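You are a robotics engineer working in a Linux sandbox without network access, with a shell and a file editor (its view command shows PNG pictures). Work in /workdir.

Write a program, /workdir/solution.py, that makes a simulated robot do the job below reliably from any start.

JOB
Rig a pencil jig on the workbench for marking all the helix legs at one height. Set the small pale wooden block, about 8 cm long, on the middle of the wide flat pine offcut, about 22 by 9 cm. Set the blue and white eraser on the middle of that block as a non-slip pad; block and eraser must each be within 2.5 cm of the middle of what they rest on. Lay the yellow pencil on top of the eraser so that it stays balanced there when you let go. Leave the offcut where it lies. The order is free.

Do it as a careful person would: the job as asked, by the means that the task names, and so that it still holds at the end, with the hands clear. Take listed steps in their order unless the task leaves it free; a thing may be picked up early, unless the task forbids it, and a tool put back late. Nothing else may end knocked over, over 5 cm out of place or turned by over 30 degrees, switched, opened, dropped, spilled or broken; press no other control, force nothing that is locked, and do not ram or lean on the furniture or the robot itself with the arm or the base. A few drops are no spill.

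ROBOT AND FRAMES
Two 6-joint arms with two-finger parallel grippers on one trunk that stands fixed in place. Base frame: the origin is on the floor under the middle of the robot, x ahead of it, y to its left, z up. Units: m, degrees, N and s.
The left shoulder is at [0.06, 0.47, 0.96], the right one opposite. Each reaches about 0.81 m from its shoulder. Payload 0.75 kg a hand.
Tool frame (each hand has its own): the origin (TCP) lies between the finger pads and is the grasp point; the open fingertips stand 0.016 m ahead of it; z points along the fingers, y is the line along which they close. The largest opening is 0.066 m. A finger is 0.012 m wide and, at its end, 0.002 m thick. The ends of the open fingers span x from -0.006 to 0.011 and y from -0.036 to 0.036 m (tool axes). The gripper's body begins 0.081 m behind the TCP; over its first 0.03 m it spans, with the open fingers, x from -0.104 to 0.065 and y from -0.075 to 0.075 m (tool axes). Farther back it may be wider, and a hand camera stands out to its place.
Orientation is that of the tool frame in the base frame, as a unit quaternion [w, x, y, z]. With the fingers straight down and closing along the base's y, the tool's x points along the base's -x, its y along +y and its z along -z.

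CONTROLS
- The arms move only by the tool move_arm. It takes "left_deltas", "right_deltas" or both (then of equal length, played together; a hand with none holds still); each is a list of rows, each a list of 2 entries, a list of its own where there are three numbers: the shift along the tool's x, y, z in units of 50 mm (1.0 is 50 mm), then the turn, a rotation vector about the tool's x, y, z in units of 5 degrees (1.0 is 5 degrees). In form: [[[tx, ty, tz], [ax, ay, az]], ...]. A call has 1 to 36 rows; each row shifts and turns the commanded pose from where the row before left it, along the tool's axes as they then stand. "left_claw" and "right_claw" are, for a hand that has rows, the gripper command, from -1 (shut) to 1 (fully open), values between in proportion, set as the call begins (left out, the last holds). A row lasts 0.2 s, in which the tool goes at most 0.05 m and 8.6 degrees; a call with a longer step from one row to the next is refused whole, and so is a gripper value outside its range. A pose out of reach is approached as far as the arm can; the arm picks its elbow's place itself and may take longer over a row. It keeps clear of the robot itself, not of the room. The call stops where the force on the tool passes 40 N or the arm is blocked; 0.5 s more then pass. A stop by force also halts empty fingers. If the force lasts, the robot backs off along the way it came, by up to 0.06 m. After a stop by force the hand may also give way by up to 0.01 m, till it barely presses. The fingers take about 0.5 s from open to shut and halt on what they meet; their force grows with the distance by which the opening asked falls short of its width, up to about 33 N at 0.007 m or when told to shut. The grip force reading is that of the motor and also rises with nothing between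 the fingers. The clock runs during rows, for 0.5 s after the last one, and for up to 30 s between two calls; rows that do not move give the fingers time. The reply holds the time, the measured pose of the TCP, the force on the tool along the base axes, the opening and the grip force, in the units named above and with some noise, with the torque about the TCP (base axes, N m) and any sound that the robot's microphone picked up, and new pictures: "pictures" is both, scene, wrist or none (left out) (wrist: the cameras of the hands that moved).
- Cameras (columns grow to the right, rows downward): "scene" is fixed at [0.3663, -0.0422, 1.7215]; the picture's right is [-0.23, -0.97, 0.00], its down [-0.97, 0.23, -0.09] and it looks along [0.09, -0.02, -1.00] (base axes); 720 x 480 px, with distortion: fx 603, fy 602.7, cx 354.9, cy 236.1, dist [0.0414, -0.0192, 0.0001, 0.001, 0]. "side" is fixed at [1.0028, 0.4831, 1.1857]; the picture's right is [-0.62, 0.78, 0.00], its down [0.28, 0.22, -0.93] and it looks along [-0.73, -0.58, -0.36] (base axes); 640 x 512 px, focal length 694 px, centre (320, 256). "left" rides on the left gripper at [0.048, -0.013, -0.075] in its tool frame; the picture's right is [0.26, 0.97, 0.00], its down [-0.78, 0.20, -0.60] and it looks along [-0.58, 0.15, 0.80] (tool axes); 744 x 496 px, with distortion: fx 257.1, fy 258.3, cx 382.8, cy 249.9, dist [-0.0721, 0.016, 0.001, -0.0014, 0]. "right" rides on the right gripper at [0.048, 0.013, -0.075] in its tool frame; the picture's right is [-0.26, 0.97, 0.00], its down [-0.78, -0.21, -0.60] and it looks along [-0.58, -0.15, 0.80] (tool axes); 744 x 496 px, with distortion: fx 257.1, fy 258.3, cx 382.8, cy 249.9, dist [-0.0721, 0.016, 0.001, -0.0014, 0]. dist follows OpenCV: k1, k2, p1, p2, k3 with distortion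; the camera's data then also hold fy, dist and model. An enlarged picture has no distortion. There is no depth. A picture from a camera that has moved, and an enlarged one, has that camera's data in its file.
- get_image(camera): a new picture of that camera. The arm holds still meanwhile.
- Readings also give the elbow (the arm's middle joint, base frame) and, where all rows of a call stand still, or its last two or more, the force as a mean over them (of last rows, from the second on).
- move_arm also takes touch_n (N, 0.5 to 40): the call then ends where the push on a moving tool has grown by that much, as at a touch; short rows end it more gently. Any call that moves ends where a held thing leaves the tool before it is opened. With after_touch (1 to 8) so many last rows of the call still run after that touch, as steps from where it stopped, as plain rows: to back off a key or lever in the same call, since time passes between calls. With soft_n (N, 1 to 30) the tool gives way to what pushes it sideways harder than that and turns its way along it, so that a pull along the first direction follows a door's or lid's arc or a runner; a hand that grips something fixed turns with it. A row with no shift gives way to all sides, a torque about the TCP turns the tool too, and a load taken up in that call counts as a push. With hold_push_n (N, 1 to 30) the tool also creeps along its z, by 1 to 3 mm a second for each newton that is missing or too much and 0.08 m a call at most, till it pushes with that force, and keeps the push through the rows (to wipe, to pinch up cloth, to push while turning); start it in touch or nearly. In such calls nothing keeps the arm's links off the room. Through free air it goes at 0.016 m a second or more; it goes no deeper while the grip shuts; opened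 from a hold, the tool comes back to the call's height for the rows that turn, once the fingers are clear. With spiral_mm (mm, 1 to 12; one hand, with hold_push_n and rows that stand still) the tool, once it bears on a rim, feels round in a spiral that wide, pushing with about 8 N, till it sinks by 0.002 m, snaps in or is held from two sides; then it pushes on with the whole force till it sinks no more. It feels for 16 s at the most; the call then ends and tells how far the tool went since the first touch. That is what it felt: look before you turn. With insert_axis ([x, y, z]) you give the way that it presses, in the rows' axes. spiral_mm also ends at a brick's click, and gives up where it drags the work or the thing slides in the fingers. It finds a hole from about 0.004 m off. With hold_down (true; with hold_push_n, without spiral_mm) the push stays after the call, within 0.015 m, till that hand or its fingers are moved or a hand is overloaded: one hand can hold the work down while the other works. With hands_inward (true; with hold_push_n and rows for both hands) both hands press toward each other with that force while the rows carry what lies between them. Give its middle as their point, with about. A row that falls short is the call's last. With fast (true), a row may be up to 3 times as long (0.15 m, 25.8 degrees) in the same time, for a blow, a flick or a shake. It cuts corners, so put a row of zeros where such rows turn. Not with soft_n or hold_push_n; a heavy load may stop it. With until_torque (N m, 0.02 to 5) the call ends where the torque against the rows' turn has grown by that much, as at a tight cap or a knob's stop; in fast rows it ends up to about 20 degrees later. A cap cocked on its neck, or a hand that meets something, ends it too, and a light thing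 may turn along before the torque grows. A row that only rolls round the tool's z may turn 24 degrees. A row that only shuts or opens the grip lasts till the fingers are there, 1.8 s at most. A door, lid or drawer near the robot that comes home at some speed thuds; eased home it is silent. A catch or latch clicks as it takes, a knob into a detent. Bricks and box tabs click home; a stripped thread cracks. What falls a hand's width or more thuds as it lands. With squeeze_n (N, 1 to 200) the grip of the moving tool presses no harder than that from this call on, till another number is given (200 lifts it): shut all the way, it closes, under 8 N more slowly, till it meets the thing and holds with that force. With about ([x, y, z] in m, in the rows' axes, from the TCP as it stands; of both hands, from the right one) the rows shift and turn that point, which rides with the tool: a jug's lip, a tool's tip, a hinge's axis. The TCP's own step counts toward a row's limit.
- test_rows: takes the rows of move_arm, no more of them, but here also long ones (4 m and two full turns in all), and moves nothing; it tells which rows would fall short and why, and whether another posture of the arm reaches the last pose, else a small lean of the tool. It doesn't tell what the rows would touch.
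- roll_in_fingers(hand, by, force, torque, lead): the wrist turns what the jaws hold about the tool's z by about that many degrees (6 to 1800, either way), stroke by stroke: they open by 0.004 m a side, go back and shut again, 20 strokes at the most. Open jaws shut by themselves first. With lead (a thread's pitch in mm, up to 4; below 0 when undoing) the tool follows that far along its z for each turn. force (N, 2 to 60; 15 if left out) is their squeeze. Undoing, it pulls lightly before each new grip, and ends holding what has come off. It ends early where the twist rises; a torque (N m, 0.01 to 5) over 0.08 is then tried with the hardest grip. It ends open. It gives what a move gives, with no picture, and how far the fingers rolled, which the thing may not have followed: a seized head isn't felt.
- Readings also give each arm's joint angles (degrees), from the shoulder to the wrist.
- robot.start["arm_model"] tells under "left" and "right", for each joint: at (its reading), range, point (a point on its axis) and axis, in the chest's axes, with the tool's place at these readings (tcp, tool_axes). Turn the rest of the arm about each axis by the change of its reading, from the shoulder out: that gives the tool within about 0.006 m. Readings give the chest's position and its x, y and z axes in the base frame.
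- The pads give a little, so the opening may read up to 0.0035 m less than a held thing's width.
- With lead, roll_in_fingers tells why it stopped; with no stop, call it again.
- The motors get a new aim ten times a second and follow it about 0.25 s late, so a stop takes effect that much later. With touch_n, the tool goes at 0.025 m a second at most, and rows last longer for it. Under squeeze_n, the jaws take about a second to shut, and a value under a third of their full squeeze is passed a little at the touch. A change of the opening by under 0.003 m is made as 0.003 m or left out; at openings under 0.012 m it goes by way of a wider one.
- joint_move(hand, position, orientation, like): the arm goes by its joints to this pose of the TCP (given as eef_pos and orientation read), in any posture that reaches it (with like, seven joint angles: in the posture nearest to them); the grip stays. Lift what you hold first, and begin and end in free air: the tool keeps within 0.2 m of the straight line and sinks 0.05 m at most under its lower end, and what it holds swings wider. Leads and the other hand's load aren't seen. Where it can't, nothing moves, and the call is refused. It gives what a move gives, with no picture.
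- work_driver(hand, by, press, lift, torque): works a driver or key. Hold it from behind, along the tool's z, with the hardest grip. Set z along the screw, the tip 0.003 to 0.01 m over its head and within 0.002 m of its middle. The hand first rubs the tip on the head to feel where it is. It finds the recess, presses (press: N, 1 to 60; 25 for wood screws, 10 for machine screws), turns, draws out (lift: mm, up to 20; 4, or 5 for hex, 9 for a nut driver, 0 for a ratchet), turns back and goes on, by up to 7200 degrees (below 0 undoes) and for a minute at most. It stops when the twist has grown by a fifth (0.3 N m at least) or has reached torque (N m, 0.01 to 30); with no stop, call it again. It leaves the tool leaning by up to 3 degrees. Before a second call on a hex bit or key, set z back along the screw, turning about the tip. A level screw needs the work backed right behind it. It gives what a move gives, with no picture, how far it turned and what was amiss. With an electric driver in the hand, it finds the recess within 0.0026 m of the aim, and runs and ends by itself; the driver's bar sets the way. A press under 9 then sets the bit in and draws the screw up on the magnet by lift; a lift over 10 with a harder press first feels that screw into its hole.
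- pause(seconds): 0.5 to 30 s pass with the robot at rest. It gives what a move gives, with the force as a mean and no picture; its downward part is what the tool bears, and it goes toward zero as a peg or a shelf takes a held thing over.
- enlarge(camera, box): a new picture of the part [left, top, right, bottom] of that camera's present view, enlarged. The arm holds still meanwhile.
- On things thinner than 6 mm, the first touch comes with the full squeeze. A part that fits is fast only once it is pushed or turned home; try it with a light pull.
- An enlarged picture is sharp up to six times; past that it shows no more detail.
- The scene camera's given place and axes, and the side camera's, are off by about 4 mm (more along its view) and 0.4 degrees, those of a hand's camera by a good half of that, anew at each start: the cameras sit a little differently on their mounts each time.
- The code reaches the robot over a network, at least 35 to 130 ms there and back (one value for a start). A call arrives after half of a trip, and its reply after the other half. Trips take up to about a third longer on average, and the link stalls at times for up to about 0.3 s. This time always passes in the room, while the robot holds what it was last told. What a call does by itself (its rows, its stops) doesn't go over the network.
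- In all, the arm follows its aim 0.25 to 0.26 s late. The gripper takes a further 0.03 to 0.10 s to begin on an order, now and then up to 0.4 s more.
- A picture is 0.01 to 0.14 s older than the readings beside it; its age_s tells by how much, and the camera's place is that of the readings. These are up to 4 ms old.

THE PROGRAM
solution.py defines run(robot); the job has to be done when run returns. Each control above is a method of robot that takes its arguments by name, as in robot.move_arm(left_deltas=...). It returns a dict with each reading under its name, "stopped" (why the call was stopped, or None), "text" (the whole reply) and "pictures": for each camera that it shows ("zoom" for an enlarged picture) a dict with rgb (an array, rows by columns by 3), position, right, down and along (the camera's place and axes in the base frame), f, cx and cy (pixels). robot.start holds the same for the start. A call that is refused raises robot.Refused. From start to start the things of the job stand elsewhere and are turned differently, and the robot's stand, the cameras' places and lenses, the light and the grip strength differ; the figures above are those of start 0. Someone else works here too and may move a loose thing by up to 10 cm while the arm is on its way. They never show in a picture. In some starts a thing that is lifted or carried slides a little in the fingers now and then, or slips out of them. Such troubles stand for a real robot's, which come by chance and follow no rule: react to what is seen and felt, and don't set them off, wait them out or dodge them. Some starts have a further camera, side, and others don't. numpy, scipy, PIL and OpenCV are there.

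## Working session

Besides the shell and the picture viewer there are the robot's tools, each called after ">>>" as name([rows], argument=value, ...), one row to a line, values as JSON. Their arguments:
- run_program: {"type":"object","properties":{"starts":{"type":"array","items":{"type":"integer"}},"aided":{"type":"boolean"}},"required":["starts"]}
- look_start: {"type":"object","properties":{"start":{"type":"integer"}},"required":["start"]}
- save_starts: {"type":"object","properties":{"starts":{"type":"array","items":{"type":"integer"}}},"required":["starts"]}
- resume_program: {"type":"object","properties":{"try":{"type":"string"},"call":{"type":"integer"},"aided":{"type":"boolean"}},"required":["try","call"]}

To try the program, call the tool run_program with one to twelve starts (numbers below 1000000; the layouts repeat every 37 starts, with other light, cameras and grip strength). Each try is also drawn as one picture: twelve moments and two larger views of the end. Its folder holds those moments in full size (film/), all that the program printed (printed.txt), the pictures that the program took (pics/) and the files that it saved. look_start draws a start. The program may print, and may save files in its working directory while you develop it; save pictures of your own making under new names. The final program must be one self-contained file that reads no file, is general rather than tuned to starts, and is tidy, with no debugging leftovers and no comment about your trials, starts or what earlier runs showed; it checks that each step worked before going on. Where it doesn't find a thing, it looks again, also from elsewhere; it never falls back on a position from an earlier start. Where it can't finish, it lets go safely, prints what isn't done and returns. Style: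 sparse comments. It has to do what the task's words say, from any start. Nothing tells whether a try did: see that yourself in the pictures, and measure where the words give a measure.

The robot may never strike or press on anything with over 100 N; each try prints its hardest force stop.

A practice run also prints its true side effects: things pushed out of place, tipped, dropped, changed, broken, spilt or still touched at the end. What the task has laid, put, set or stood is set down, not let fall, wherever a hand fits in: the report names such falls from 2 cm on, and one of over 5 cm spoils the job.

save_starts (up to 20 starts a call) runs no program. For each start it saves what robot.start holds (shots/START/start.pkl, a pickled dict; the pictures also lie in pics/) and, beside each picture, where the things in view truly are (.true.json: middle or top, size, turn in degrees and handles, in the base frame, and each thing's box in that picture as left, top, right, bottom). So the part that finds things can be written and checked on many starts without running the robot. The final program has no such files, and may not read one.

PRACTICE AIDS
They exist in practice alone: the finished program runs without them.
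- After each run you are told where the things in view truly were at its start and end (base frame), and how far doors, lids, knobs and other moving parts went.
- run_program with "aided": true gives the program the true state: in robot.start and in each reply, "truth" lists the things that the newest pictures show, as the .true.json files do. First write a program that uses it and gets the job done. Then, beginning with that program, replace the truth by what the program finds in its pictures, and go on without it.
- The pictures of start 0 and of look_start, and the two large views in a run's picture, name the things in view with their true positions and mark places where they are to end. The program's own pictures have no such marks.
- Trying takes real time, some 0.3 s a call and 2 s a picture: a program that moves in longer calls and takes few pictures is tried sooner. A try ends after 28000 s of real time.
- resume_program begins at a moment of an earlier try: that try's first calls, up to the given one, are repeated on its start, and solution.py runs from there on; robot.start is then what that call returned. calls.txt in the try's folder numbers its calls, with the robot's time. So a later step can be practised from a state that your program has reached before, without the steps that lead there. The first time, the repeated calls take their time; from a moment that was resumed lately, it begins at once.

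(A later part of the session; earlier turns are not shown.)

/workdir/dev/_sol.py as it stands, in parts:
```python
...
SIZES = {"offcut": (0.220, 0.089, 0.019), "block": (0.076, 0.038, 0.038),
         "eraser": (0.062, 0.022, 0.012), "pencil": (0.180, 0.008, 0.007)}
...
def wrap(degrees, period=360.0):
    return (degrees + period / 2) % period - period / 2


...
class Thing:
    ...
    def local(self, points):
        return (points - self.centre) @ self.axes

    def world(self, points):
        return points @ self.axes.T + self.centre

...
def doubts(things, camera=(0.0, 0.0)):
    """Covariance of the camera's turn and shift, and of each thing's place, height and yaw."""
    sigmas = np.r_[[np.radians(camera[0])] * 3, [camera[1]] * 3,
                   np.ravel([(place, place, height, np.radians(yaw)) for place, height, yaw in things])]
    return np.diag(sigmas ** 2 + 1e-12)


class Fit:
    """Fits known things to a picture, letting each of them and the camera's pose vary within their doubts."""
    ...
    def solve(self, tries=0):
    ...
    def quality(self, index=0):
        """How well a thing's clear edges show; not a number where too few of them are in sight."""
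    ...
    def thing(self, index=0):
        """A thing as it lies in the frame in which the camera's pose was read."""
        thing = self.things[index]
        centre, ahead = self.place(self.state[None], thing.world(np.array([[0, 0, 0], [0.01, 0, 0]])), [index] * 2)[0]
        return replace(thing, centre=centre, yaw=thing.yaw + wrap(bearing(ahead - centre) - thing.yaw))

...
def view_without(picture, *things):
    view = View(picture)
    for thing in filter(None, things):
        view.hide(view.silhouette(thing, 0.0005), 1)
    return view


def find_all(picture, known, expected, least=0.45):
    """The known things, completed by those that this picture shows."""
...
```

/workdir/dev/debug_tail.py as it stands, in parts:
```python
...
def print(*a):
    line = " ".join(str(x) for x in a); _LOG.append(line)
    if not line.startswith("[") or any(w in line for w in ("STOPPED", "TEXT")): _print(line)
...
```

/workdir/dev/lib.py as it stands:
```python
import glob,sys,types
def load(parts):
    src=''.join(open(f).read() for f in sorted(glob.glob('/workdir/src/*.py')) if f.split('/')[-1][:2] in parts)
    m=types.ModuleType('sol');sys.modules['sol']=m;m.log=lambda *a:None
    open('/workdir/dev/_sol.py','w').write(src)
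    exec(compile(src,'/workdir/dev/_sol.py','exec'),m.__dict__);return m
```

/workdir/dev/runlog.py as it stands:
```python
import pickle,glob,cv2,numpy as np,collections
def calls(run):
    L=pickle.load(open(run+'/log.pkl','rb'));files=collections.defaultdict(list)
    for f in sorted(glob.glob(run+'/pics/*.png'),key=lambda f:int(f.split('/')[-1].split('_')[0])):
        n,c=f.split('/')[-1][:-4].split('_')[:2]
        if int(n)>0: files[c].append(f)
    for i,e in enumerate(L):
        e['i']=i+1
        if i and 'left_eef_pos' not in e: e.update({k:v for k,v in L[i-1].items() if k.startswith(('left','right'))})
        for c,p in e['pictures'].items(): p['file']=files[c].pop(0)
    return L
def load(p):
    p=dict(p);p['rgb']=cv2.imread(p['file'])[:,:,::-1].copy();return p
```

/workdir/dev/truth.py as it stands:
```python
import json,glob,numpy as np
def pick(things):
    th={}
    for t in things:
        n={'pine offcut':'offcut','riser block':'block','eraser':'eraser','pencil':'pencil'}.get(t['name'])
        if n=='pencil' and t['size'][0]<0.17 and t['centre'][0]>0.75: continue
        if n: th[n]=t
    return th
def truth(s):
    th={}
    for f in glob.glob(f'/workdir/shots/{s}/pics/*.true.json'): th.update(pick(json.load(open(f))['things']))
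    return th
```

```bash
cd /workdir/dev; python replay.py 0.005 0.009 & cat > zoomblock.py <<'E'
from runlog import *
from truth import pick
import lib,sys
S=lib.load(['00','10','20']);rng=np.random.default_rng(0);E=[];A=[]
for d in sorted(glob.glob('/workdir/runs/009_*')):
    L=calls(d);last={};n=0
    for j,e in enumerate(L):
        if e['pictures'] and e.get('truth'): last.update(pick(e['truth']))
        if 'zoom' not in e['pictures'] or 'scene' not in L[j-1]['pictures'] or n>3: continue
        if abs(last['block']['centre'][2]-.838)>.002: continue
        n+=1;p=load(e['pictures']['zoom']);T={k:S.Thing(k,np.array(t['centre']),t['yaw'],np.array(S.SIZES[k])) for k,t in last.items()}
        full=S.find_all(load(L[j-1]['pictures']['scene']),{},T);off=full['offcut'];shift=(off.centre-T['offcut'].centre)*[1,1,0]
        T={k:S.replace(t,centre=t.centre+shift) for k,t in T.items()}
        top=[T[k] for k in('eraser','pencil') if T[k].centre[2]>.815]
        v=S.view_without(p,*top);out=[]
        for k in range(4):
            a=rng.uniform(0,6.28);b=S.replace(T['block'],centre=T['block'].centre+.007*np.array([np.cos(a),np.sin(a),0]),yaw=T['block'].yaw+rng.normal()*4)
            fit=S.Fit(v,[b],S.doubts([(.004,0,4.)]),screens=[off]).solve(tries=300)
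            er=T['block'].local(fit.thing().centre)[:2]*1000;out.append(f'{er[0]:4.0f}{er[1]:3.0f} {S.wrap(fit.thing().yaw-T["block"].yaw):3.0f} q{fit.quality():.2f}')
        b=S.replace(T['block'],centre=off.world(np.array([.07,0,.0285])),yaw=off.yaw+80)
        fit=S.Fit(v,[b],S.doubts([(.004,0,4.)]),screens=[off]).solve(tries=300)
        print(d[-7:],e['i'],len(top),'|'.join(out),' absent q%.2f'%fit.quality(),flush=True)
E
python zoomblock.py; wait
```

```text
start13 45 0    1 -2  -1 q0.49|   1 -2  -1 q0.50|   1 -2  -1 q0.50|   1 -2  -1 q0.50  absent q0.28
start13 85 1    1 -2  -1 q0.50|  -5 -2  -1 q0.52|   1 -2  -1 q0.55|  -5 -2  -1 q0.51  absent q0.27
start13 131 2   -5 -2  -1 q0.50|   1 -2  -1 q0.53|   1 -3  -1 q0.55|  -5 -2  -1 q0.51  absent q0.27
start14 43 0    0  1  -0 q0.62|   0  1  -1 q0.61|   0  1  -0 q0.62|   0  1  -0 q0.62  absent q0.21
start14 98 1    0  1  -0 q0.53|   0  1  -0 q0.56|   0  1  -0 q0.56|   0  1  -0 q0.56  absent q0.21
start14 151 1    0  1  -0 q0.56|   0  1  -0 q0.56|   0  1  -0 q0.54|   0  1  -0 q0.53  absent q0.22
start14 204 2   -0  0  -0 q0.53|  -0 -0  -0 q0.54|  -0 -0  -0 q0.54|  -0  0  -0 q0.53  absent q0.21
start16 52 0    2 -1   1 q0.60|   2 -1   0 q0.60|   2 -1   0 q0.60|   2 -1   1 q0.60  absent q0.27
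start16 108 1    1 -0  -0 q0.53|   1 -0   0 q0.53|   1 -0  -1 q0.53|   1 -0  -0 q0.53  absent q0.27
start16 160 1    1 -0  -0 q0.53|   1 -0  -0 q0.53|   1 -0  -0 q0.53|   1 -0   0 q0.53  absent q0.27
start16 207 2    1 -0   0 q0.45|   1 -0  -0 q0.49|   1 -0  -0 q0.49|   1 -0  -0 q0.49  absent q0.31
start17 44 0    0 -1   0 q0.60|   0 -1   0 q0.60|   0 -1   0 q0.60|   0 -1   0 q0.60  absent q0.30
start17 53 0    0 -1   0 q0.61|   0 -1   0 q0.61|   0 -1  -0 q0.61|   0 -1   0 q0.61  absent q0.30
start17 92 0    0 -1  -0 q0.61|   0 -1  -0 q0.61|   0 -1   0 q0.61|   0 -1   0 q0.61  absent q0.30
start17 154 1    0 -1  -1 q0.56|   0 -1  -1 q0.56|   0 -1  -1 q0.55|   0 -1  -1 q0.55  absent q0.29
start20 53 0   -0 -0   0 q0.67|  -0 -0   0 q0.67|  -0 -0   0 q0.67|  -0 -0   0 q0.67  absent q0.28
start20 96 0   -0 -0   0 q0.67|  -0 -0   0 q0.67|  -0 -0  -0 q0.67|  -0 -0   0 q0.67  absent q0.27
start20 162 1    0 -2  -4 q0.54|   0 -0   0 q0.59|   0 -2  -5 q0.54|   0 -2  -4 q0.54  absent q0.27
start20 214 2   -1 -1  -4 q0.49|   0 -1  -3 q0.50|  -1 -1  -5 q0.48|   0 -1  -4 q0.47  absent q0.39
start23 50 0   -0 -0  -1 q0.58|  -0 -0  -1 q0.58|  -0 -0  -1 q0.58|  -0 -0  -1 q0.58  absent q0.25
start23 109 1   -0  0  -0 q0.59|  -0  0   0 q0.59|  -0  0   0 q0.59|  -0  0   0 q0.59  absent q0.25
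start23 115 1   -0  0   0 q0.59|  -0  0   0 q0.59|  -0  0   0 q0.59|  -0  0   0 q0.59  absent q0.24
start23 121 1   -0  0   0 q0.59|  -0  0  -0 q0.59|  -0  0  -0 q0.59|  -0  0   0 q0.59  absent q0.24
start24 48 0    0 -0  -0 q0.64|   0 -0  -0 q0.66|   0 -0  -0 q0.64|   0 -0  -0 q0.66  absent q0.31
start24 109 1   -0 -1  -1 q0.67|  -0 -1  -0 q0.69|  -0 -1  -1 q0.69|  -0 -1  -1 q0.69  absent q0.31
start24 160 2   -0 -1  -1 q0.68|  -0 -1  -1 q0.66|  -0 -1  -1 q0.66|  -0 -1  -0 q0.68  absent q0.32
start25 52 0    0  0   0 q0.67|   0  1  -0 q0.63|   0  1  -0 q0.63|   0  1  -0 q0.63  absent q0.33
start25 107 1    0  1  -0 q0.56|   0  1  -0 q0.56|   0  1  -0 q0.56|   0  1  -0 q0.56  absent q0.33
start25 164 2   -0  1  -0 q0.53|  -0  1  -0 q0.53|  -0  1  -0 q0.53|  -0  1  -0 q0.52  absent q0.36
start26 49 0    1 -0  -0 q0.66|   1  0  -0 q0.66|   1 -0  -0 q0.66|   1 -0  -0 q0.66  absent q0.34
008_start21 83 eraser [[-5.0, -0.0], [-0.0, -1.0], [-0.0, -0.0], [-0.0, -1.0]] [0.46 0.47 0.47 0.47]
009_start23 76 eraser [[-5.0, 0.0], [-6.0, -0.0], [-7.0, -0.0], [-6.0, -0.0]] [0.39 0.39 0.36 0.38]
224 along [0.3 1.2 2.6 7.4] across [0.2 0.7 0.8 1.1] q [0.24 0.35 0.39 0.51]
start26 91 0    1  0  -0 q0.66|   1  0  -0 q0.68|   1 -0   0 q0.66|   1 -0   0 q0.66  absent q0.33
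start26 147 1    1 -0   0 q0.60|   1 -0  -0 q0.61|   1 -0  -0 q0.61|   1 -0   0 q0.61  absent q0.33
start26 192 2   -0  0   0 q0.58|  -0  0   0 q0.58|  -0  0  -0 q0.59|  -0  0  -0 q0.59  absent q0.33
start27 49 0    0  0   0 q0.62|   0 -0   0 q0.60|   0  0   0 q0.62|   0 -0   0 q0.60  absent q0.35
start27 58 0    0  0   0 q0.62|   0 -0   0 q0.58|   0 -0   0 q0.60|   0 -0   0 q0.61  absent q0.35
start27 116 1    1  0  -0 q0.58|   1  0  -0 q0.58|   1  0  -0 q0.58|   1  0  -0 q0.59  absent q0.35
start27 163 1    1  0  -0 q0.58|   1  0  -0 q0.59|   1  0  -0 q0.59|   1  0  -0 q0.59  absent q0.35
start28 52 0   -0  0  -1 q0.62|  -1  0  -1 q0.62|  -0  0  -1 q0.62|  -0  0  -1 q0.62  absent q0.22
start28 110 0   -1  0  -1 q0.62|  -1  0  -1 q0.62|  -1  0  -1 q0.62|  -1  0  -1 q0.62  absent q0.22
start28 164 1   -0  0  -1 q0.59|  -0  0  -1 q0.59|  -0  0  -1 q0.59|  -0  0  -0 q0.59  absent q0.22
start28 212 2   -0  1  -0 q0.52|  -0  1  -1 q0.52|  -0  1  -1 q0.51|  -0  1  -0 q0.53  absent q0.15
start29 49 0   -0 -0  -0 q0.61|  -0 -0   0 q0.61|  -0 -0  -0 q0.61|  -0 -0  -0 q0.61  absent q0.20
start29 103 1    0 -0  -0 q0.51|   0 -0  -0 q0.52|   0 -0  -0 q0.51|   0 -0  -0 q0.51  absent q0.20
start29 124 1    0 -0   0 q0.51|   0 -0  -0 q0.51|   0 -0   0 q0.52|   0 -0  -0 q0.51  absent q0.20
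start29 169 2   -1  0  -0 q0.54|  -1  0  -0 q0.53|  -1  0  -0 q0.54|  -1  0  -0 q0.54  absent q0.23
```

```bash
cd /workdir; ls; ls src dev runs; wc -l src/*.py; cat src/00_head.py src/10_vision.py
```

```text
dev
pics
runs
shots
solution.py
src
start0
dev:
_sol.py
a1.py
a2.py
a3.py
a4.py
a5.py
aided_task.py
build.py
crops.py
debug_tail.py
edgeprof.py
edgestat.pkl
edgestat.py
edgetest.py
edgeview.py
h0.png
h1.png
h2.png
h3.png
h4.png
h5.png
h6.png
h7.png
h8.png
handtest.py
held.py
held2.py
ims.pkl
kin.py
lagdata.py
lagfit.py
lib.py
looks.py
m0.png
m12.png
m18.png
m24.png
m30.png
m36.png
m6.png
o.png
o2.png
p2.py
plantest.py
plot.py
reach.py
refset.pkl
refset.py
replay.py
runlog.py
slides.py
src_007
src_008
summ.py
surveytest.py
truepose.py
truth.py
viz.py
zoomblock.py

runs:
003_start0
004_start4
005_start0
005_start2
006_start0
006_start1
007_start10
007_start11
007_start12
007_start13
007_start2
007_start3
007_start4
007_start5
007_start6
007_start7
007_start8
007_start9
008_start13
008_start14
008_start15
008_start16
008_start17
008_start18
008_start19
008_start20
008_start21
008_start22
008_start6
008_start7
009_start13
009_start14
009_start16
009_start17
009_start20
009_start23
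009_start24
009_start25
009_start26
009_start27
009_start28
009_start29

src:
00_head.py
10_vision.py
20_survey.py
30_arm.py
40_plan.py
50_job.py
   79 src/00_head.py
  300 src/10_vision.py
  189 src/20_survey.py
  175 src/30_arm.py
  221 src/40_plan.py
  306 src/50_job.py
 1270 total
"""Rigs the pencil jig: block on the offcut, eraser on the block, yellow pencil on the eraser."""
from collections import namedtuple
from contextlib import suppress
from dataclasses import dataclass, replace

import cv2
import numpy as np
from scipy.spatial.transform import Rotation

BENCH_Z = 0.80
SIZES = {"offcut": (0.220, 0.089, 0.019), "block": (0.076, 0.038, 0.038),
         "eraser": (0.062, 0.022, 0.012), "pencil": (0.180, 0.008, 0.007)}
STEPS = (("block", "offcut"), ("eraser", "block"), ("pencil", "eraser"))
SIDES = ("left", "right")
UP = np.array([0.0, 0.0, 1.0])


class Retry(Exception):
    """A step didn't work out; the bench has to be looked over again."""

    def __init__(self, message, lost=None):
        super().__init__(message)
        self.lost = lost


def turn_z(degrees):
    c, s = np.cos(np.radians(degrees)), np.sin(np.radians(degrees))
    return np.array([[c, -s, 0.0], [s, c, 0.0], [0.0, 0.0, 1.0]])


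def wrap(degrees, period=360.0):
    return (degrees + period / 2) % period - period / 2


def bearing(vector):
    return np.degrees(np.arctan2(vector[1], vector[0]))


@dataclass
class Thing:
    name: str
    centre: np.ndarray
    yaw: float
    size: np.ndarray
    pitch: float = 0.0
    rests_on: str = "bench"

    @property
    def axes(self):
        c, s = np.cos(np.radians(self.pitch)), np.sin(np.radians(self.pitch))
        return turn_z(self.yaw) @ np.array([[c, 0.0, -s], [0.0, 1.0, 0.0], [s, 0.0, c]])

    @property
    def top(self):
        return self.centre[2] + self.size[2] / 2

    @property
    def foot(self):
        return self.centre[2] - self.size[2] / 2

    @property
    def on_its_side(self):
        return self.size[2] > SIZES[self.name][2]

    def rim(self):
        """Points along both long sides."""
        return self.world(np.array([(x, y, 0) for x in np.linspace(-0.5, 0.5, 13) for y in (-0.5, 0.5)]) * self.size)

    def local(self, points):
        return (points - self.centre) @ self.axes

    def world(self, points):
        return points @ self.axes.T + self.centre

    def distance(self, points, dims=3):
        """Signed distance to the thing's box (dims=3) or its footprint (dims=2)."""
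        d = (np.abs(self.local(points)) - self.size / 2)[..., :dims]
        return np.linalg.norm(np.maximum(d, 0), axis=-1) + np.minimum(d.max(axis=-1), 0)


# ---------------------------------------------------------------- fitting outlines to pictures

SLEEVE_LENGTH, SLEEVE_SHIFT = 0.038, -0.010
YELLOW_LENGTH, PENCIL_RADIUS = 0.142, 0.0037
PALE, BLUE, YELLOW, FAINT, AGAINST_PALE = range(5)
EDGE_GAINS = np.array([[11.0, 2.5, 2.5, 18.0, 0.15, 0.5], [2.5, 0.0, 0.0, 3.0, 0.0, 0.5], [-2.5, 0.0, 0.0, -4.0, 0.0, 0.5],
                       [0.0, 0.0, 4.0, 0.0, 1.0, 0.5], [-3.0, 0.0, 6.0, 18.0, 0.0, -0.5]], np.float32)
WORK_AREA = (0.34, 0.84, -0.50, 0.58)


def plane_grid(cell, z):
    x0, x1, y0, y1 = WORK_AREA
    x, y = np.meshgrid(np.arange(x0, x1, cell), np.arange(y0, y1, cell), indexing="ij")
    return np.stack([x, y, np.full_like(x, z)], -1)


def edge_likeness(light, blue, tint, kinds):
    """From -1 to 1: how well inward steps in brightness and blueness, at this blueness, suit each kind of edge."""
    gains = EDGE_GAINS[kinds]
    x = gains[..., 0] * blue + gains[..., 1] * light + gains[..., 2] * np.abs(light)
    x = x * np.clip(gains[..., 3] * (tint + gains[..., 5] * blue) + gains[..., 4], 0.1, 1.0)
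    return x / (1 + np.abs(x))


class View:
    """A picture with its camera, as brightness and colour ratios relative to the bench."""

    def __init__(self, picture):
        self.position = np.array(picture["position"], float)
        self.axes = np.array([picture["right"], picture["down"], picture["along"]], float)
        self.focal = np.array([picture["f"], picture.get("fy", picture["f"])], float)
        self.middle = np.array([picture["cx"], picture["cy"]], float)
        self.dist = np.zeros(5) if picture.get("dist") is None else np.array(picture["dist"], float)
        rgb = np.asarray(picture["rgb"], np.float32)[..., :3] + 12
        self.shape = rgb.shape[:2]
        self.colour = np.log(np.dstack([rgb.mean(axis=2), rgb[..., 2] / rgb[..., 1], rgb[..., 0] / rgb[..., 1]]))
        smooth = cv2.GaussianBlur(self.colour, (0, 0), 0.8)
        pixels = self.project(plane_grid(0.005, BENCH_Z)[12:72].reshape(-1, 3))
        pixels = pixels[self.inside(pixels)]
        samples = self.sample(smooth, pixels) if len(pixels) > 50 else smooth[::8, ::8].reshape(-1, 3)
        bench = np.median(samples[samples[:, 0] > np.percentile(samples[:, 0], 85) - 0.4], axis=0)
        self.colour -= bench
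        self.light, self.blue, self.red = np.moveaxis(smooth - bench, 2, 0)
        self.sleeve = (self.blue - self.red > np.maximum(0.56, 0.3 - 0.5 * self.light)) & (self.red < -0.15) & (self.light > -1.6)
        self.yellow = (self.blue < -0.28) & (np.abs(self.red) < 0.2) & (self.light > -0.9)
        self.hidden = np.zeros(self.shape, bool)
        self.slopes = {}

    @staticmethod
    def grown(mask, pixels):
        kernel = cv2.getStructuringElement(cv2.MORPH_ELLIPSE, (2 * pixels + 1,) * 2)
        return cv2.dilate(mask.astype(np.uint8), kernel) > 0

    def hide(self, mask, margin):
        self.hidden |= self.grown(mask, margin)
        self.slopes = {}

    def hide_fingers(self):
        dark = (self.light < -0.85) & (self.blue > -0.3) & ~self.grown(self.sleeve, 2)
        self.hide(~self.grown(~dark, 2), 5)

    def project(self, points):
        c = (points - self.position) @ self.axes.T
        depth = np.maximum(c[..., 2], 1e-4)
        x, y = np.clip(c[..., 0] / depth, -9, 9), np.clip(c[..., 1] / depth, -9, 9)
        k1, k2, p1, p2, k3 = self.dist
        r = np.minimum(x * x + y * y, 4.0)
        gain = 1 + r * (k1 + r * (k2 + r * k3))
        x, y = x * gain + 2 * p1 * x * y + p2 * (r + 2 * x * x), y * gain + 2 * p2 * x * y + p1 * (r + 2 * y * y)
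        return np.stack([x, y], -1) * self.focal + self.middle

    def silhouette(self, thing, margin):
        corners = np.array([(x, y, z) for x in np.linspace(-1, 1, 9) for y in (-1, 1) for z in (-1, 1)])
        pixels = self.project(thing.world(corners * (thing.size / 2 + margin)))
        return cv2.fillConvexPoly(np.zeros(self.shape, np.uint8), cv2.convexHull(pixels.astype(np.int32)), 1) > 0

    def inside(self, pixels, border=2):
        return np.all((pixels >= border) & (pixels <= np.array(self.shape[::-1]) - 1 - border), axis=-1)

    @staticmethod
    def sample(image, pixels, outside=0.0):
        count = pixels[..., 0].size
        table = np.zeros((count // 1024 + 1, 1024, 2), np.float32)
        table.reshape(-1, 2)[:count] = pixels.reshape(-1, 2)
        values = cv2.remap(image.astype(np.float32, copy=False), table, None, cv2.INTER_LINEAR, borderValue=(outside,) * 4)
        return values.reshape(-1, *image.shape[2:])[:count].reshape(pixels.shape[:-1] + image.shape[2:])

    def slope(self, blur):
        """Gradients of brightness and blueness as step heights; blueness; and how much isn't hidden."""
        if blur not in self.slopes:
            weight = (~self.hidden).astype(np.float32)[..., None]
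            cover = np.maximum(cv2.GaussianBlur(weight, (0, 0), blur)[..., None], 1e-3)
            smooth = cv2.GaussianBlur(np.clip(self.colour[..., :2], -0.9, 0.9) * weight, (0, 0), blur) / cover
            down, right = np.gradient(smooth, axis=(0, 1))
            steps = np.dstack([right, down]) * weight * np.float32(2.5 * np.hypot(blur, 1.0))
            self.slopes[blur] = steps, np.dstack([smooth[..., 1], weight])
        return self.slopes[blur]

    def evidence(self, pixels, normals, kinds, blur, expected=0.0):
        steps, levels = (self.sample(image, pixels) for image in self.slope(blur))
        light = steps[..., 0] * normals[..., 0] + steps[..., 2] * normals[..., 1]
        blue = steps[..., 1] * normals[..., 0] + steps[..., 3] * normals[..., 1]
        return edge_likeness(light, blue, levels[..., 0], kinds) - expected * levels[..., 1]


def box_edges(box, eye):
    """Edges of a box that face the eye: both ends, a point on their inner side, and whether top or outline."""
    half, seen = box.size / 2, box.local(eye)
    for along in range(3):
        a, b = [axis for axis in range(3) if axis != along]
        for sa in (-1, 1):
            for sb in (-1, 1):
                facing = (sa * seen[a] > half[a], sb * seen[b] > half[b])
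                if any(facing):
                    ends = np.zeros((2, 3))
                    ends[:, along], ends[:, a], ends[:, b] = (-half[along], half[along]), sa * half[a], sb * half[b]
                    top = b == 2 and sb == 1 and facing[1]
                    inner = ends.mean(axis=0) * ([0, 0, 1] if top else 0.0)
                    yield box.world(ends), box.world(inner), top, not all(facing)


def sleeve_of(eraser):
    return replace(eraser, centre=eraser.world(np.array([SLEEVE_SHIFT, 0, 0])), size=np.r_[SLEEVE_LENGTH, eraser.size[1:]])


def model_edges(thing, eye):
    """The edges by which a thing is known: ends, a point on their inner side, kind, kind before the offcut, and weight."""
    if thing.name == "pencil":
        ends = thing.world(np.array([[-0.5, 0, 0], [0.5, 0, 0]]) * YELLOW_LENGTH)
        across = np.cross(ends[1] - ends[0], thing.centre - eye)
        across *= PENCIL_RADIUS / np.linalg.norm(across)
        for sign in (-1, 1):
            yield ends + sign * across, thing.centre, YELLOW, YELLOW, 1.0
        for end in ends:
            yield end + np.outer([-0.6, 0.6], across), thing.centre, YELLOW, YELLOW, 2.0
    elif thing.name == "eraser":
        for ends, inner, top, outline in box_edges(sleeve_of(thing), eye):
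            lengthwise = np.ptp(thing.local(ends)[:, 0]) > SLEEVE_LENGTH / 2
            if outline if lengthwise else top:
                yield ends, inner, BLUE, BLUE, 1.5
        length = thing.size[0] / 2 - SLEEVE_SHIFT - SLEEVE_LENGTH / 2 - 0.001
        white = replace(thing, centre=thing.world(np.array([SLEEVE_SHIFT + (SLEEVE_LENGTH + length) / 2, 0, 0])),
                        size=np.r_[length, thing.size[1:] - 0.001])
        for ends, inner, top, _ in box_edges(white, eye):
            if top and white.local(ends)[:, 0].max() > 0:
                yield ends, inner, PALE, PALE, 0.7
    else:
        for ends, inner, top, outline in box_edges(replace(thing, size=thing.size - [0.001, 0.001, 0.0]), eye):
            kind = PALE if top else FAINT
            yield ends, inner, kind, AGAINST_PALE if outline else kind, 1.0 if top else 0.5


def behind(points, eye, thing):
    """Which points the thing hides from the eye."""
    start, ray = thing.local(eye), thing.local(points) - thing.local(eye)
    ray = np.where(np.abs(ray) < 1e-9, 1e-9, ray)
    half = thing.size / 2 + [0.0015, 0.0015, 0.0]
    near, far = np.sort([(-half - start) / ray, (half - start) / ray], axis=0)
    return (near.max(axis=1) < far.min(axis=1)) & (near.max(axis=1) < 0.995)


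def doubts(things, camera=(0.0, 0.0)):
    """Covariance of the camera's turn and shift, and of each thing's place, height and yaw."""
    sigmas = np.r_[[np.radians(camera[0])] * 3, [camera[1]] * 3,
                   np.ravel([(place, place, height, np.radians(yaw)) for place, height, yaw in things])]
    return np.diag(sigmas ** 2 + 1e-12)


class Fit:
    """Fits known things to a picture, letting each of them and the camera's pose vary within their doubts."""

    def __init__(self, view, things, covariance, mean=0.0, pivot=np.zeros(3), screens=()):
        self.view, self.things, self.pivot = view, things, pivot
        self.screens = list(things) + list(screens)
        self.mean, self.spread = mean, np.linalg.cholesky(covariance)
        self.state = np.zeros(len(covariance))
        self.information = np.eye(len(covariance))
        self.outline()

    def values(self, states=None):
        return self.mean + (self.state if states is None else states) @ self.spread.T

    def covariance(self):
        return self.spread @ np.linalg.solve(self.information, self.spread.T)

    def outline(self):
        """Points along the edges that are in sight at the present state."""
        eye = self.turn().T @ (self.view.position - self.pivot - self.values()[3:6]) + self.pivot
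        rows, number = [np.zeros((0, 9))], 0
        for index, thing in enumerate(self.things):
            for ends, inner, kind, kind_before_offcut, weight in model_edges(thing, eye):
                line = np.linspace(ends[0], ends[1], 200)[8:-8]
                pixels = self.view.project(self.place(self.state[None], line, np.full(len(line), index))[0])
                seen = self.view.inside(pixels, -25)
                kinds = np.full(len(line), kind)
                for other in self.screens:
                    if other is not thing:
                        seen &= ~behind(line, eye, other)
                        if other.name == "offcut":
                            kinds[behind(2 * line - eye, eye, other)] = kind_before_offcut
                tangent = np.gradient(pixels, axis=0)
                run = np.cumsum(np.linalg.norm(tangent, axis=1) * seen)
                number += 1
                if run[-1] < 1.5:
                    continue
                count = int(np.clip(run[-1] / 5, 2, 14))
                pick = np.searchsorted(run, (np.arange(count) + 0.5) / count * run[-1])
                normals = tangent[pick, ::-1] * [1, -1] / np.linalg.norm(tangent[pick], axis=1)[:, None]
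                step = line[pick] + 0.02 * (inner - line[pick])
                inward = self.view.project(self.place(self.state[None], step, np.full(count, index))[0]) - pixels[pick]
                normals *= np.sign((normals * inward).sum())
                rows.append(np.c_[line[pick], normals, kinds[pick], np.tile([weight, index, number], (count, 1))])
        rows = np.vstack(rows)
        self.points, self.normals, self.weights = rows[:, :3], rows[:, 3:5], rows[:, 6]
        self.kinds, self.owners, self.edges = rows[:, [5, 7, 8]].astype(int).T

    def place(self, states, points, owners):
        """Where points of the things lie in the frame in which the camera's pose was read, for each state."""
        values = self.values(states)
        own = values[:, 6:].reshape(len(states), -1, 4)[:, owners]
        arms = points - np.array([thing.centre for thing in self.things])[owners]
        sin, cos = np.sin(own[..., 3:]), np.cos(own[..., 3:])
        moved = points + own[..., :3] + sin * np.cross(UP, arms) + (cos - 1) * arms * [1, 1, 0]
        turns = Rotation.from_rotvec(values[:, :3]).as_matrix()
        return (moved - self.pivot) @ np.swapaxes(turns, 1, 2) + self.pivot + values[:, None, 3:6]

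    def pixels(self, states):
        return self.view.project(self.place(states, self.points, self.owners))

    def score(self, states, blur):
        evidence = self.view.evidence(self.pixels(states), self.normals, self.kinds, blur, expected=0.2)
        return evidence @ self.weights - 0.5 * (states ** 2).sum(axis=1)

    def settle(self, states, windows):
        """Gauss-Newton steps toward the best edge within each window (pixels) along the normals."""
        unit = np.eye(len(self.state))
        for window in windows:
            nudged = self.pixels(np.vstack([states[0], states[0] + 0.01 * unit]))
            jacobian = ((nudged[1:] - nudged[0]) * self.normals).sum(axis=-1).T / 0.01
            offsets = np.linspace(-window, window, 15)
            probes = self.pixels(states)[:, :, None] + offsets[:, None] * self.normals[:, None]
            evidence = self.view.evidence(probes, self.normals[:, None], self.kinds[:, None], 2.0 if window > 5 else 1.0)
            pull = np.exp(25 * (evidence - 0.12 * (offsets / window) ** 2))
            gap = (pull * offsets).sum(axis=-1) / pull.sum(axis=-1)
            trust = strength = np.clip(evidence.max(axis=-1) - 0.1, 0, 1) ** 2 * self.weights
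            for _ in range(3):
                weighted = trust[:, :, None] * jacobian
                normal = np.swapaxes(weighted, 1, 2) @ jacobian
                change = np.linalg.solve(normal + unit, (np.einsum("kmi,km->ki", weighted, gap) - states)[..., None])[..., 0]
                trust = strength / (1 + ((gap - change @ jacobian.T) / (0.25 * window)) ** 2)
            states = states + change
        self.information = unit + 0.2 * normal[0]
        return states

    def solve(self, tries=0):
        if not len(self.points):
            return self
        states = self.state[None]
        if tries:
            random = np.random.default_rng(0)
            for spread, blur, keep in ((1.0, 8.0, 64), (0.35, 4.0, 64), (0.15, 4.0, 16)):
                cloud = states[random.integers(len(states), size=tries)] + spread * random.normal(size=(tries, len(self.state)))
                cloud = np.vstack([states, cloud])
                scores = np.concatenate([self.score(part, blur) for part in np.array_split(cloud, tries // 250 + 1)])
                states = cloud[np.argsort(-scores)[:keep]]
                if spread == 1.0:
                    states = self.settle(np.vstack([states, self.state]), (14, 10))
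            states = self.settle(np.vstack([states, self.state]), (10, 7))
        states = self.settle(states, (5, 3.5))
        self.state = states[self.score(states, 1.0).argmax()]
        self.outline()
        if len(self.points):
            self.state = self.settle(self.state[None], (5, 3.5, 2.5))[0]
        return self

    def quality(self, index=0):
        """How well a thing's clear edges show; not a number where too few of them are in sight."""
        if not len(self.points):
            return np.nan
        pixels = self.pixels(self.state[None])[0]
        probes = pixels[:, None] + np.array([-1.0, 0.0, 1.0])[:, None] * self.normals[:, None]
        evidence = self.view.evidence(probes, self.normals[:, None], self.kinds[:, None], 1.0).max(axis=1)
        shown = self.view.inside(pixels) & (self.view.sample(self.view.grown(self.view.hidden, 2), pixels) < 0.5)
        usable = shown & (self.owners == index) & (self.kinds != FAINT)
        if len(np.unique(self.edges[usable])) < 2 or usable.sum() < 6:
            return np.nan
        return float(np.average(evidence[usable], weights=self.weights[usable]))

    def turn(self):
        return Rotation.from_rotvec(self.values()[:3]).as_matrix()

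    def thing(self, index=0):
        """A thing as it lies in the frame in which the camera's pose was read."""
        thing = self.things[index]
        centre, ahead = self.place(self.state[None], thing.world(np.array([[0, 0, 0], [0.01, 0, 0]])), [index] * 2)[0]
        return replace(thing, centre=centre, yaw=thing.yaw + wrap(bearing(ahead - centre) - thing.yaw))

    def as_read(self, point):
        return self.turn() @ (point - self.pivot) + self.pivot + self.values()[3:6]
```

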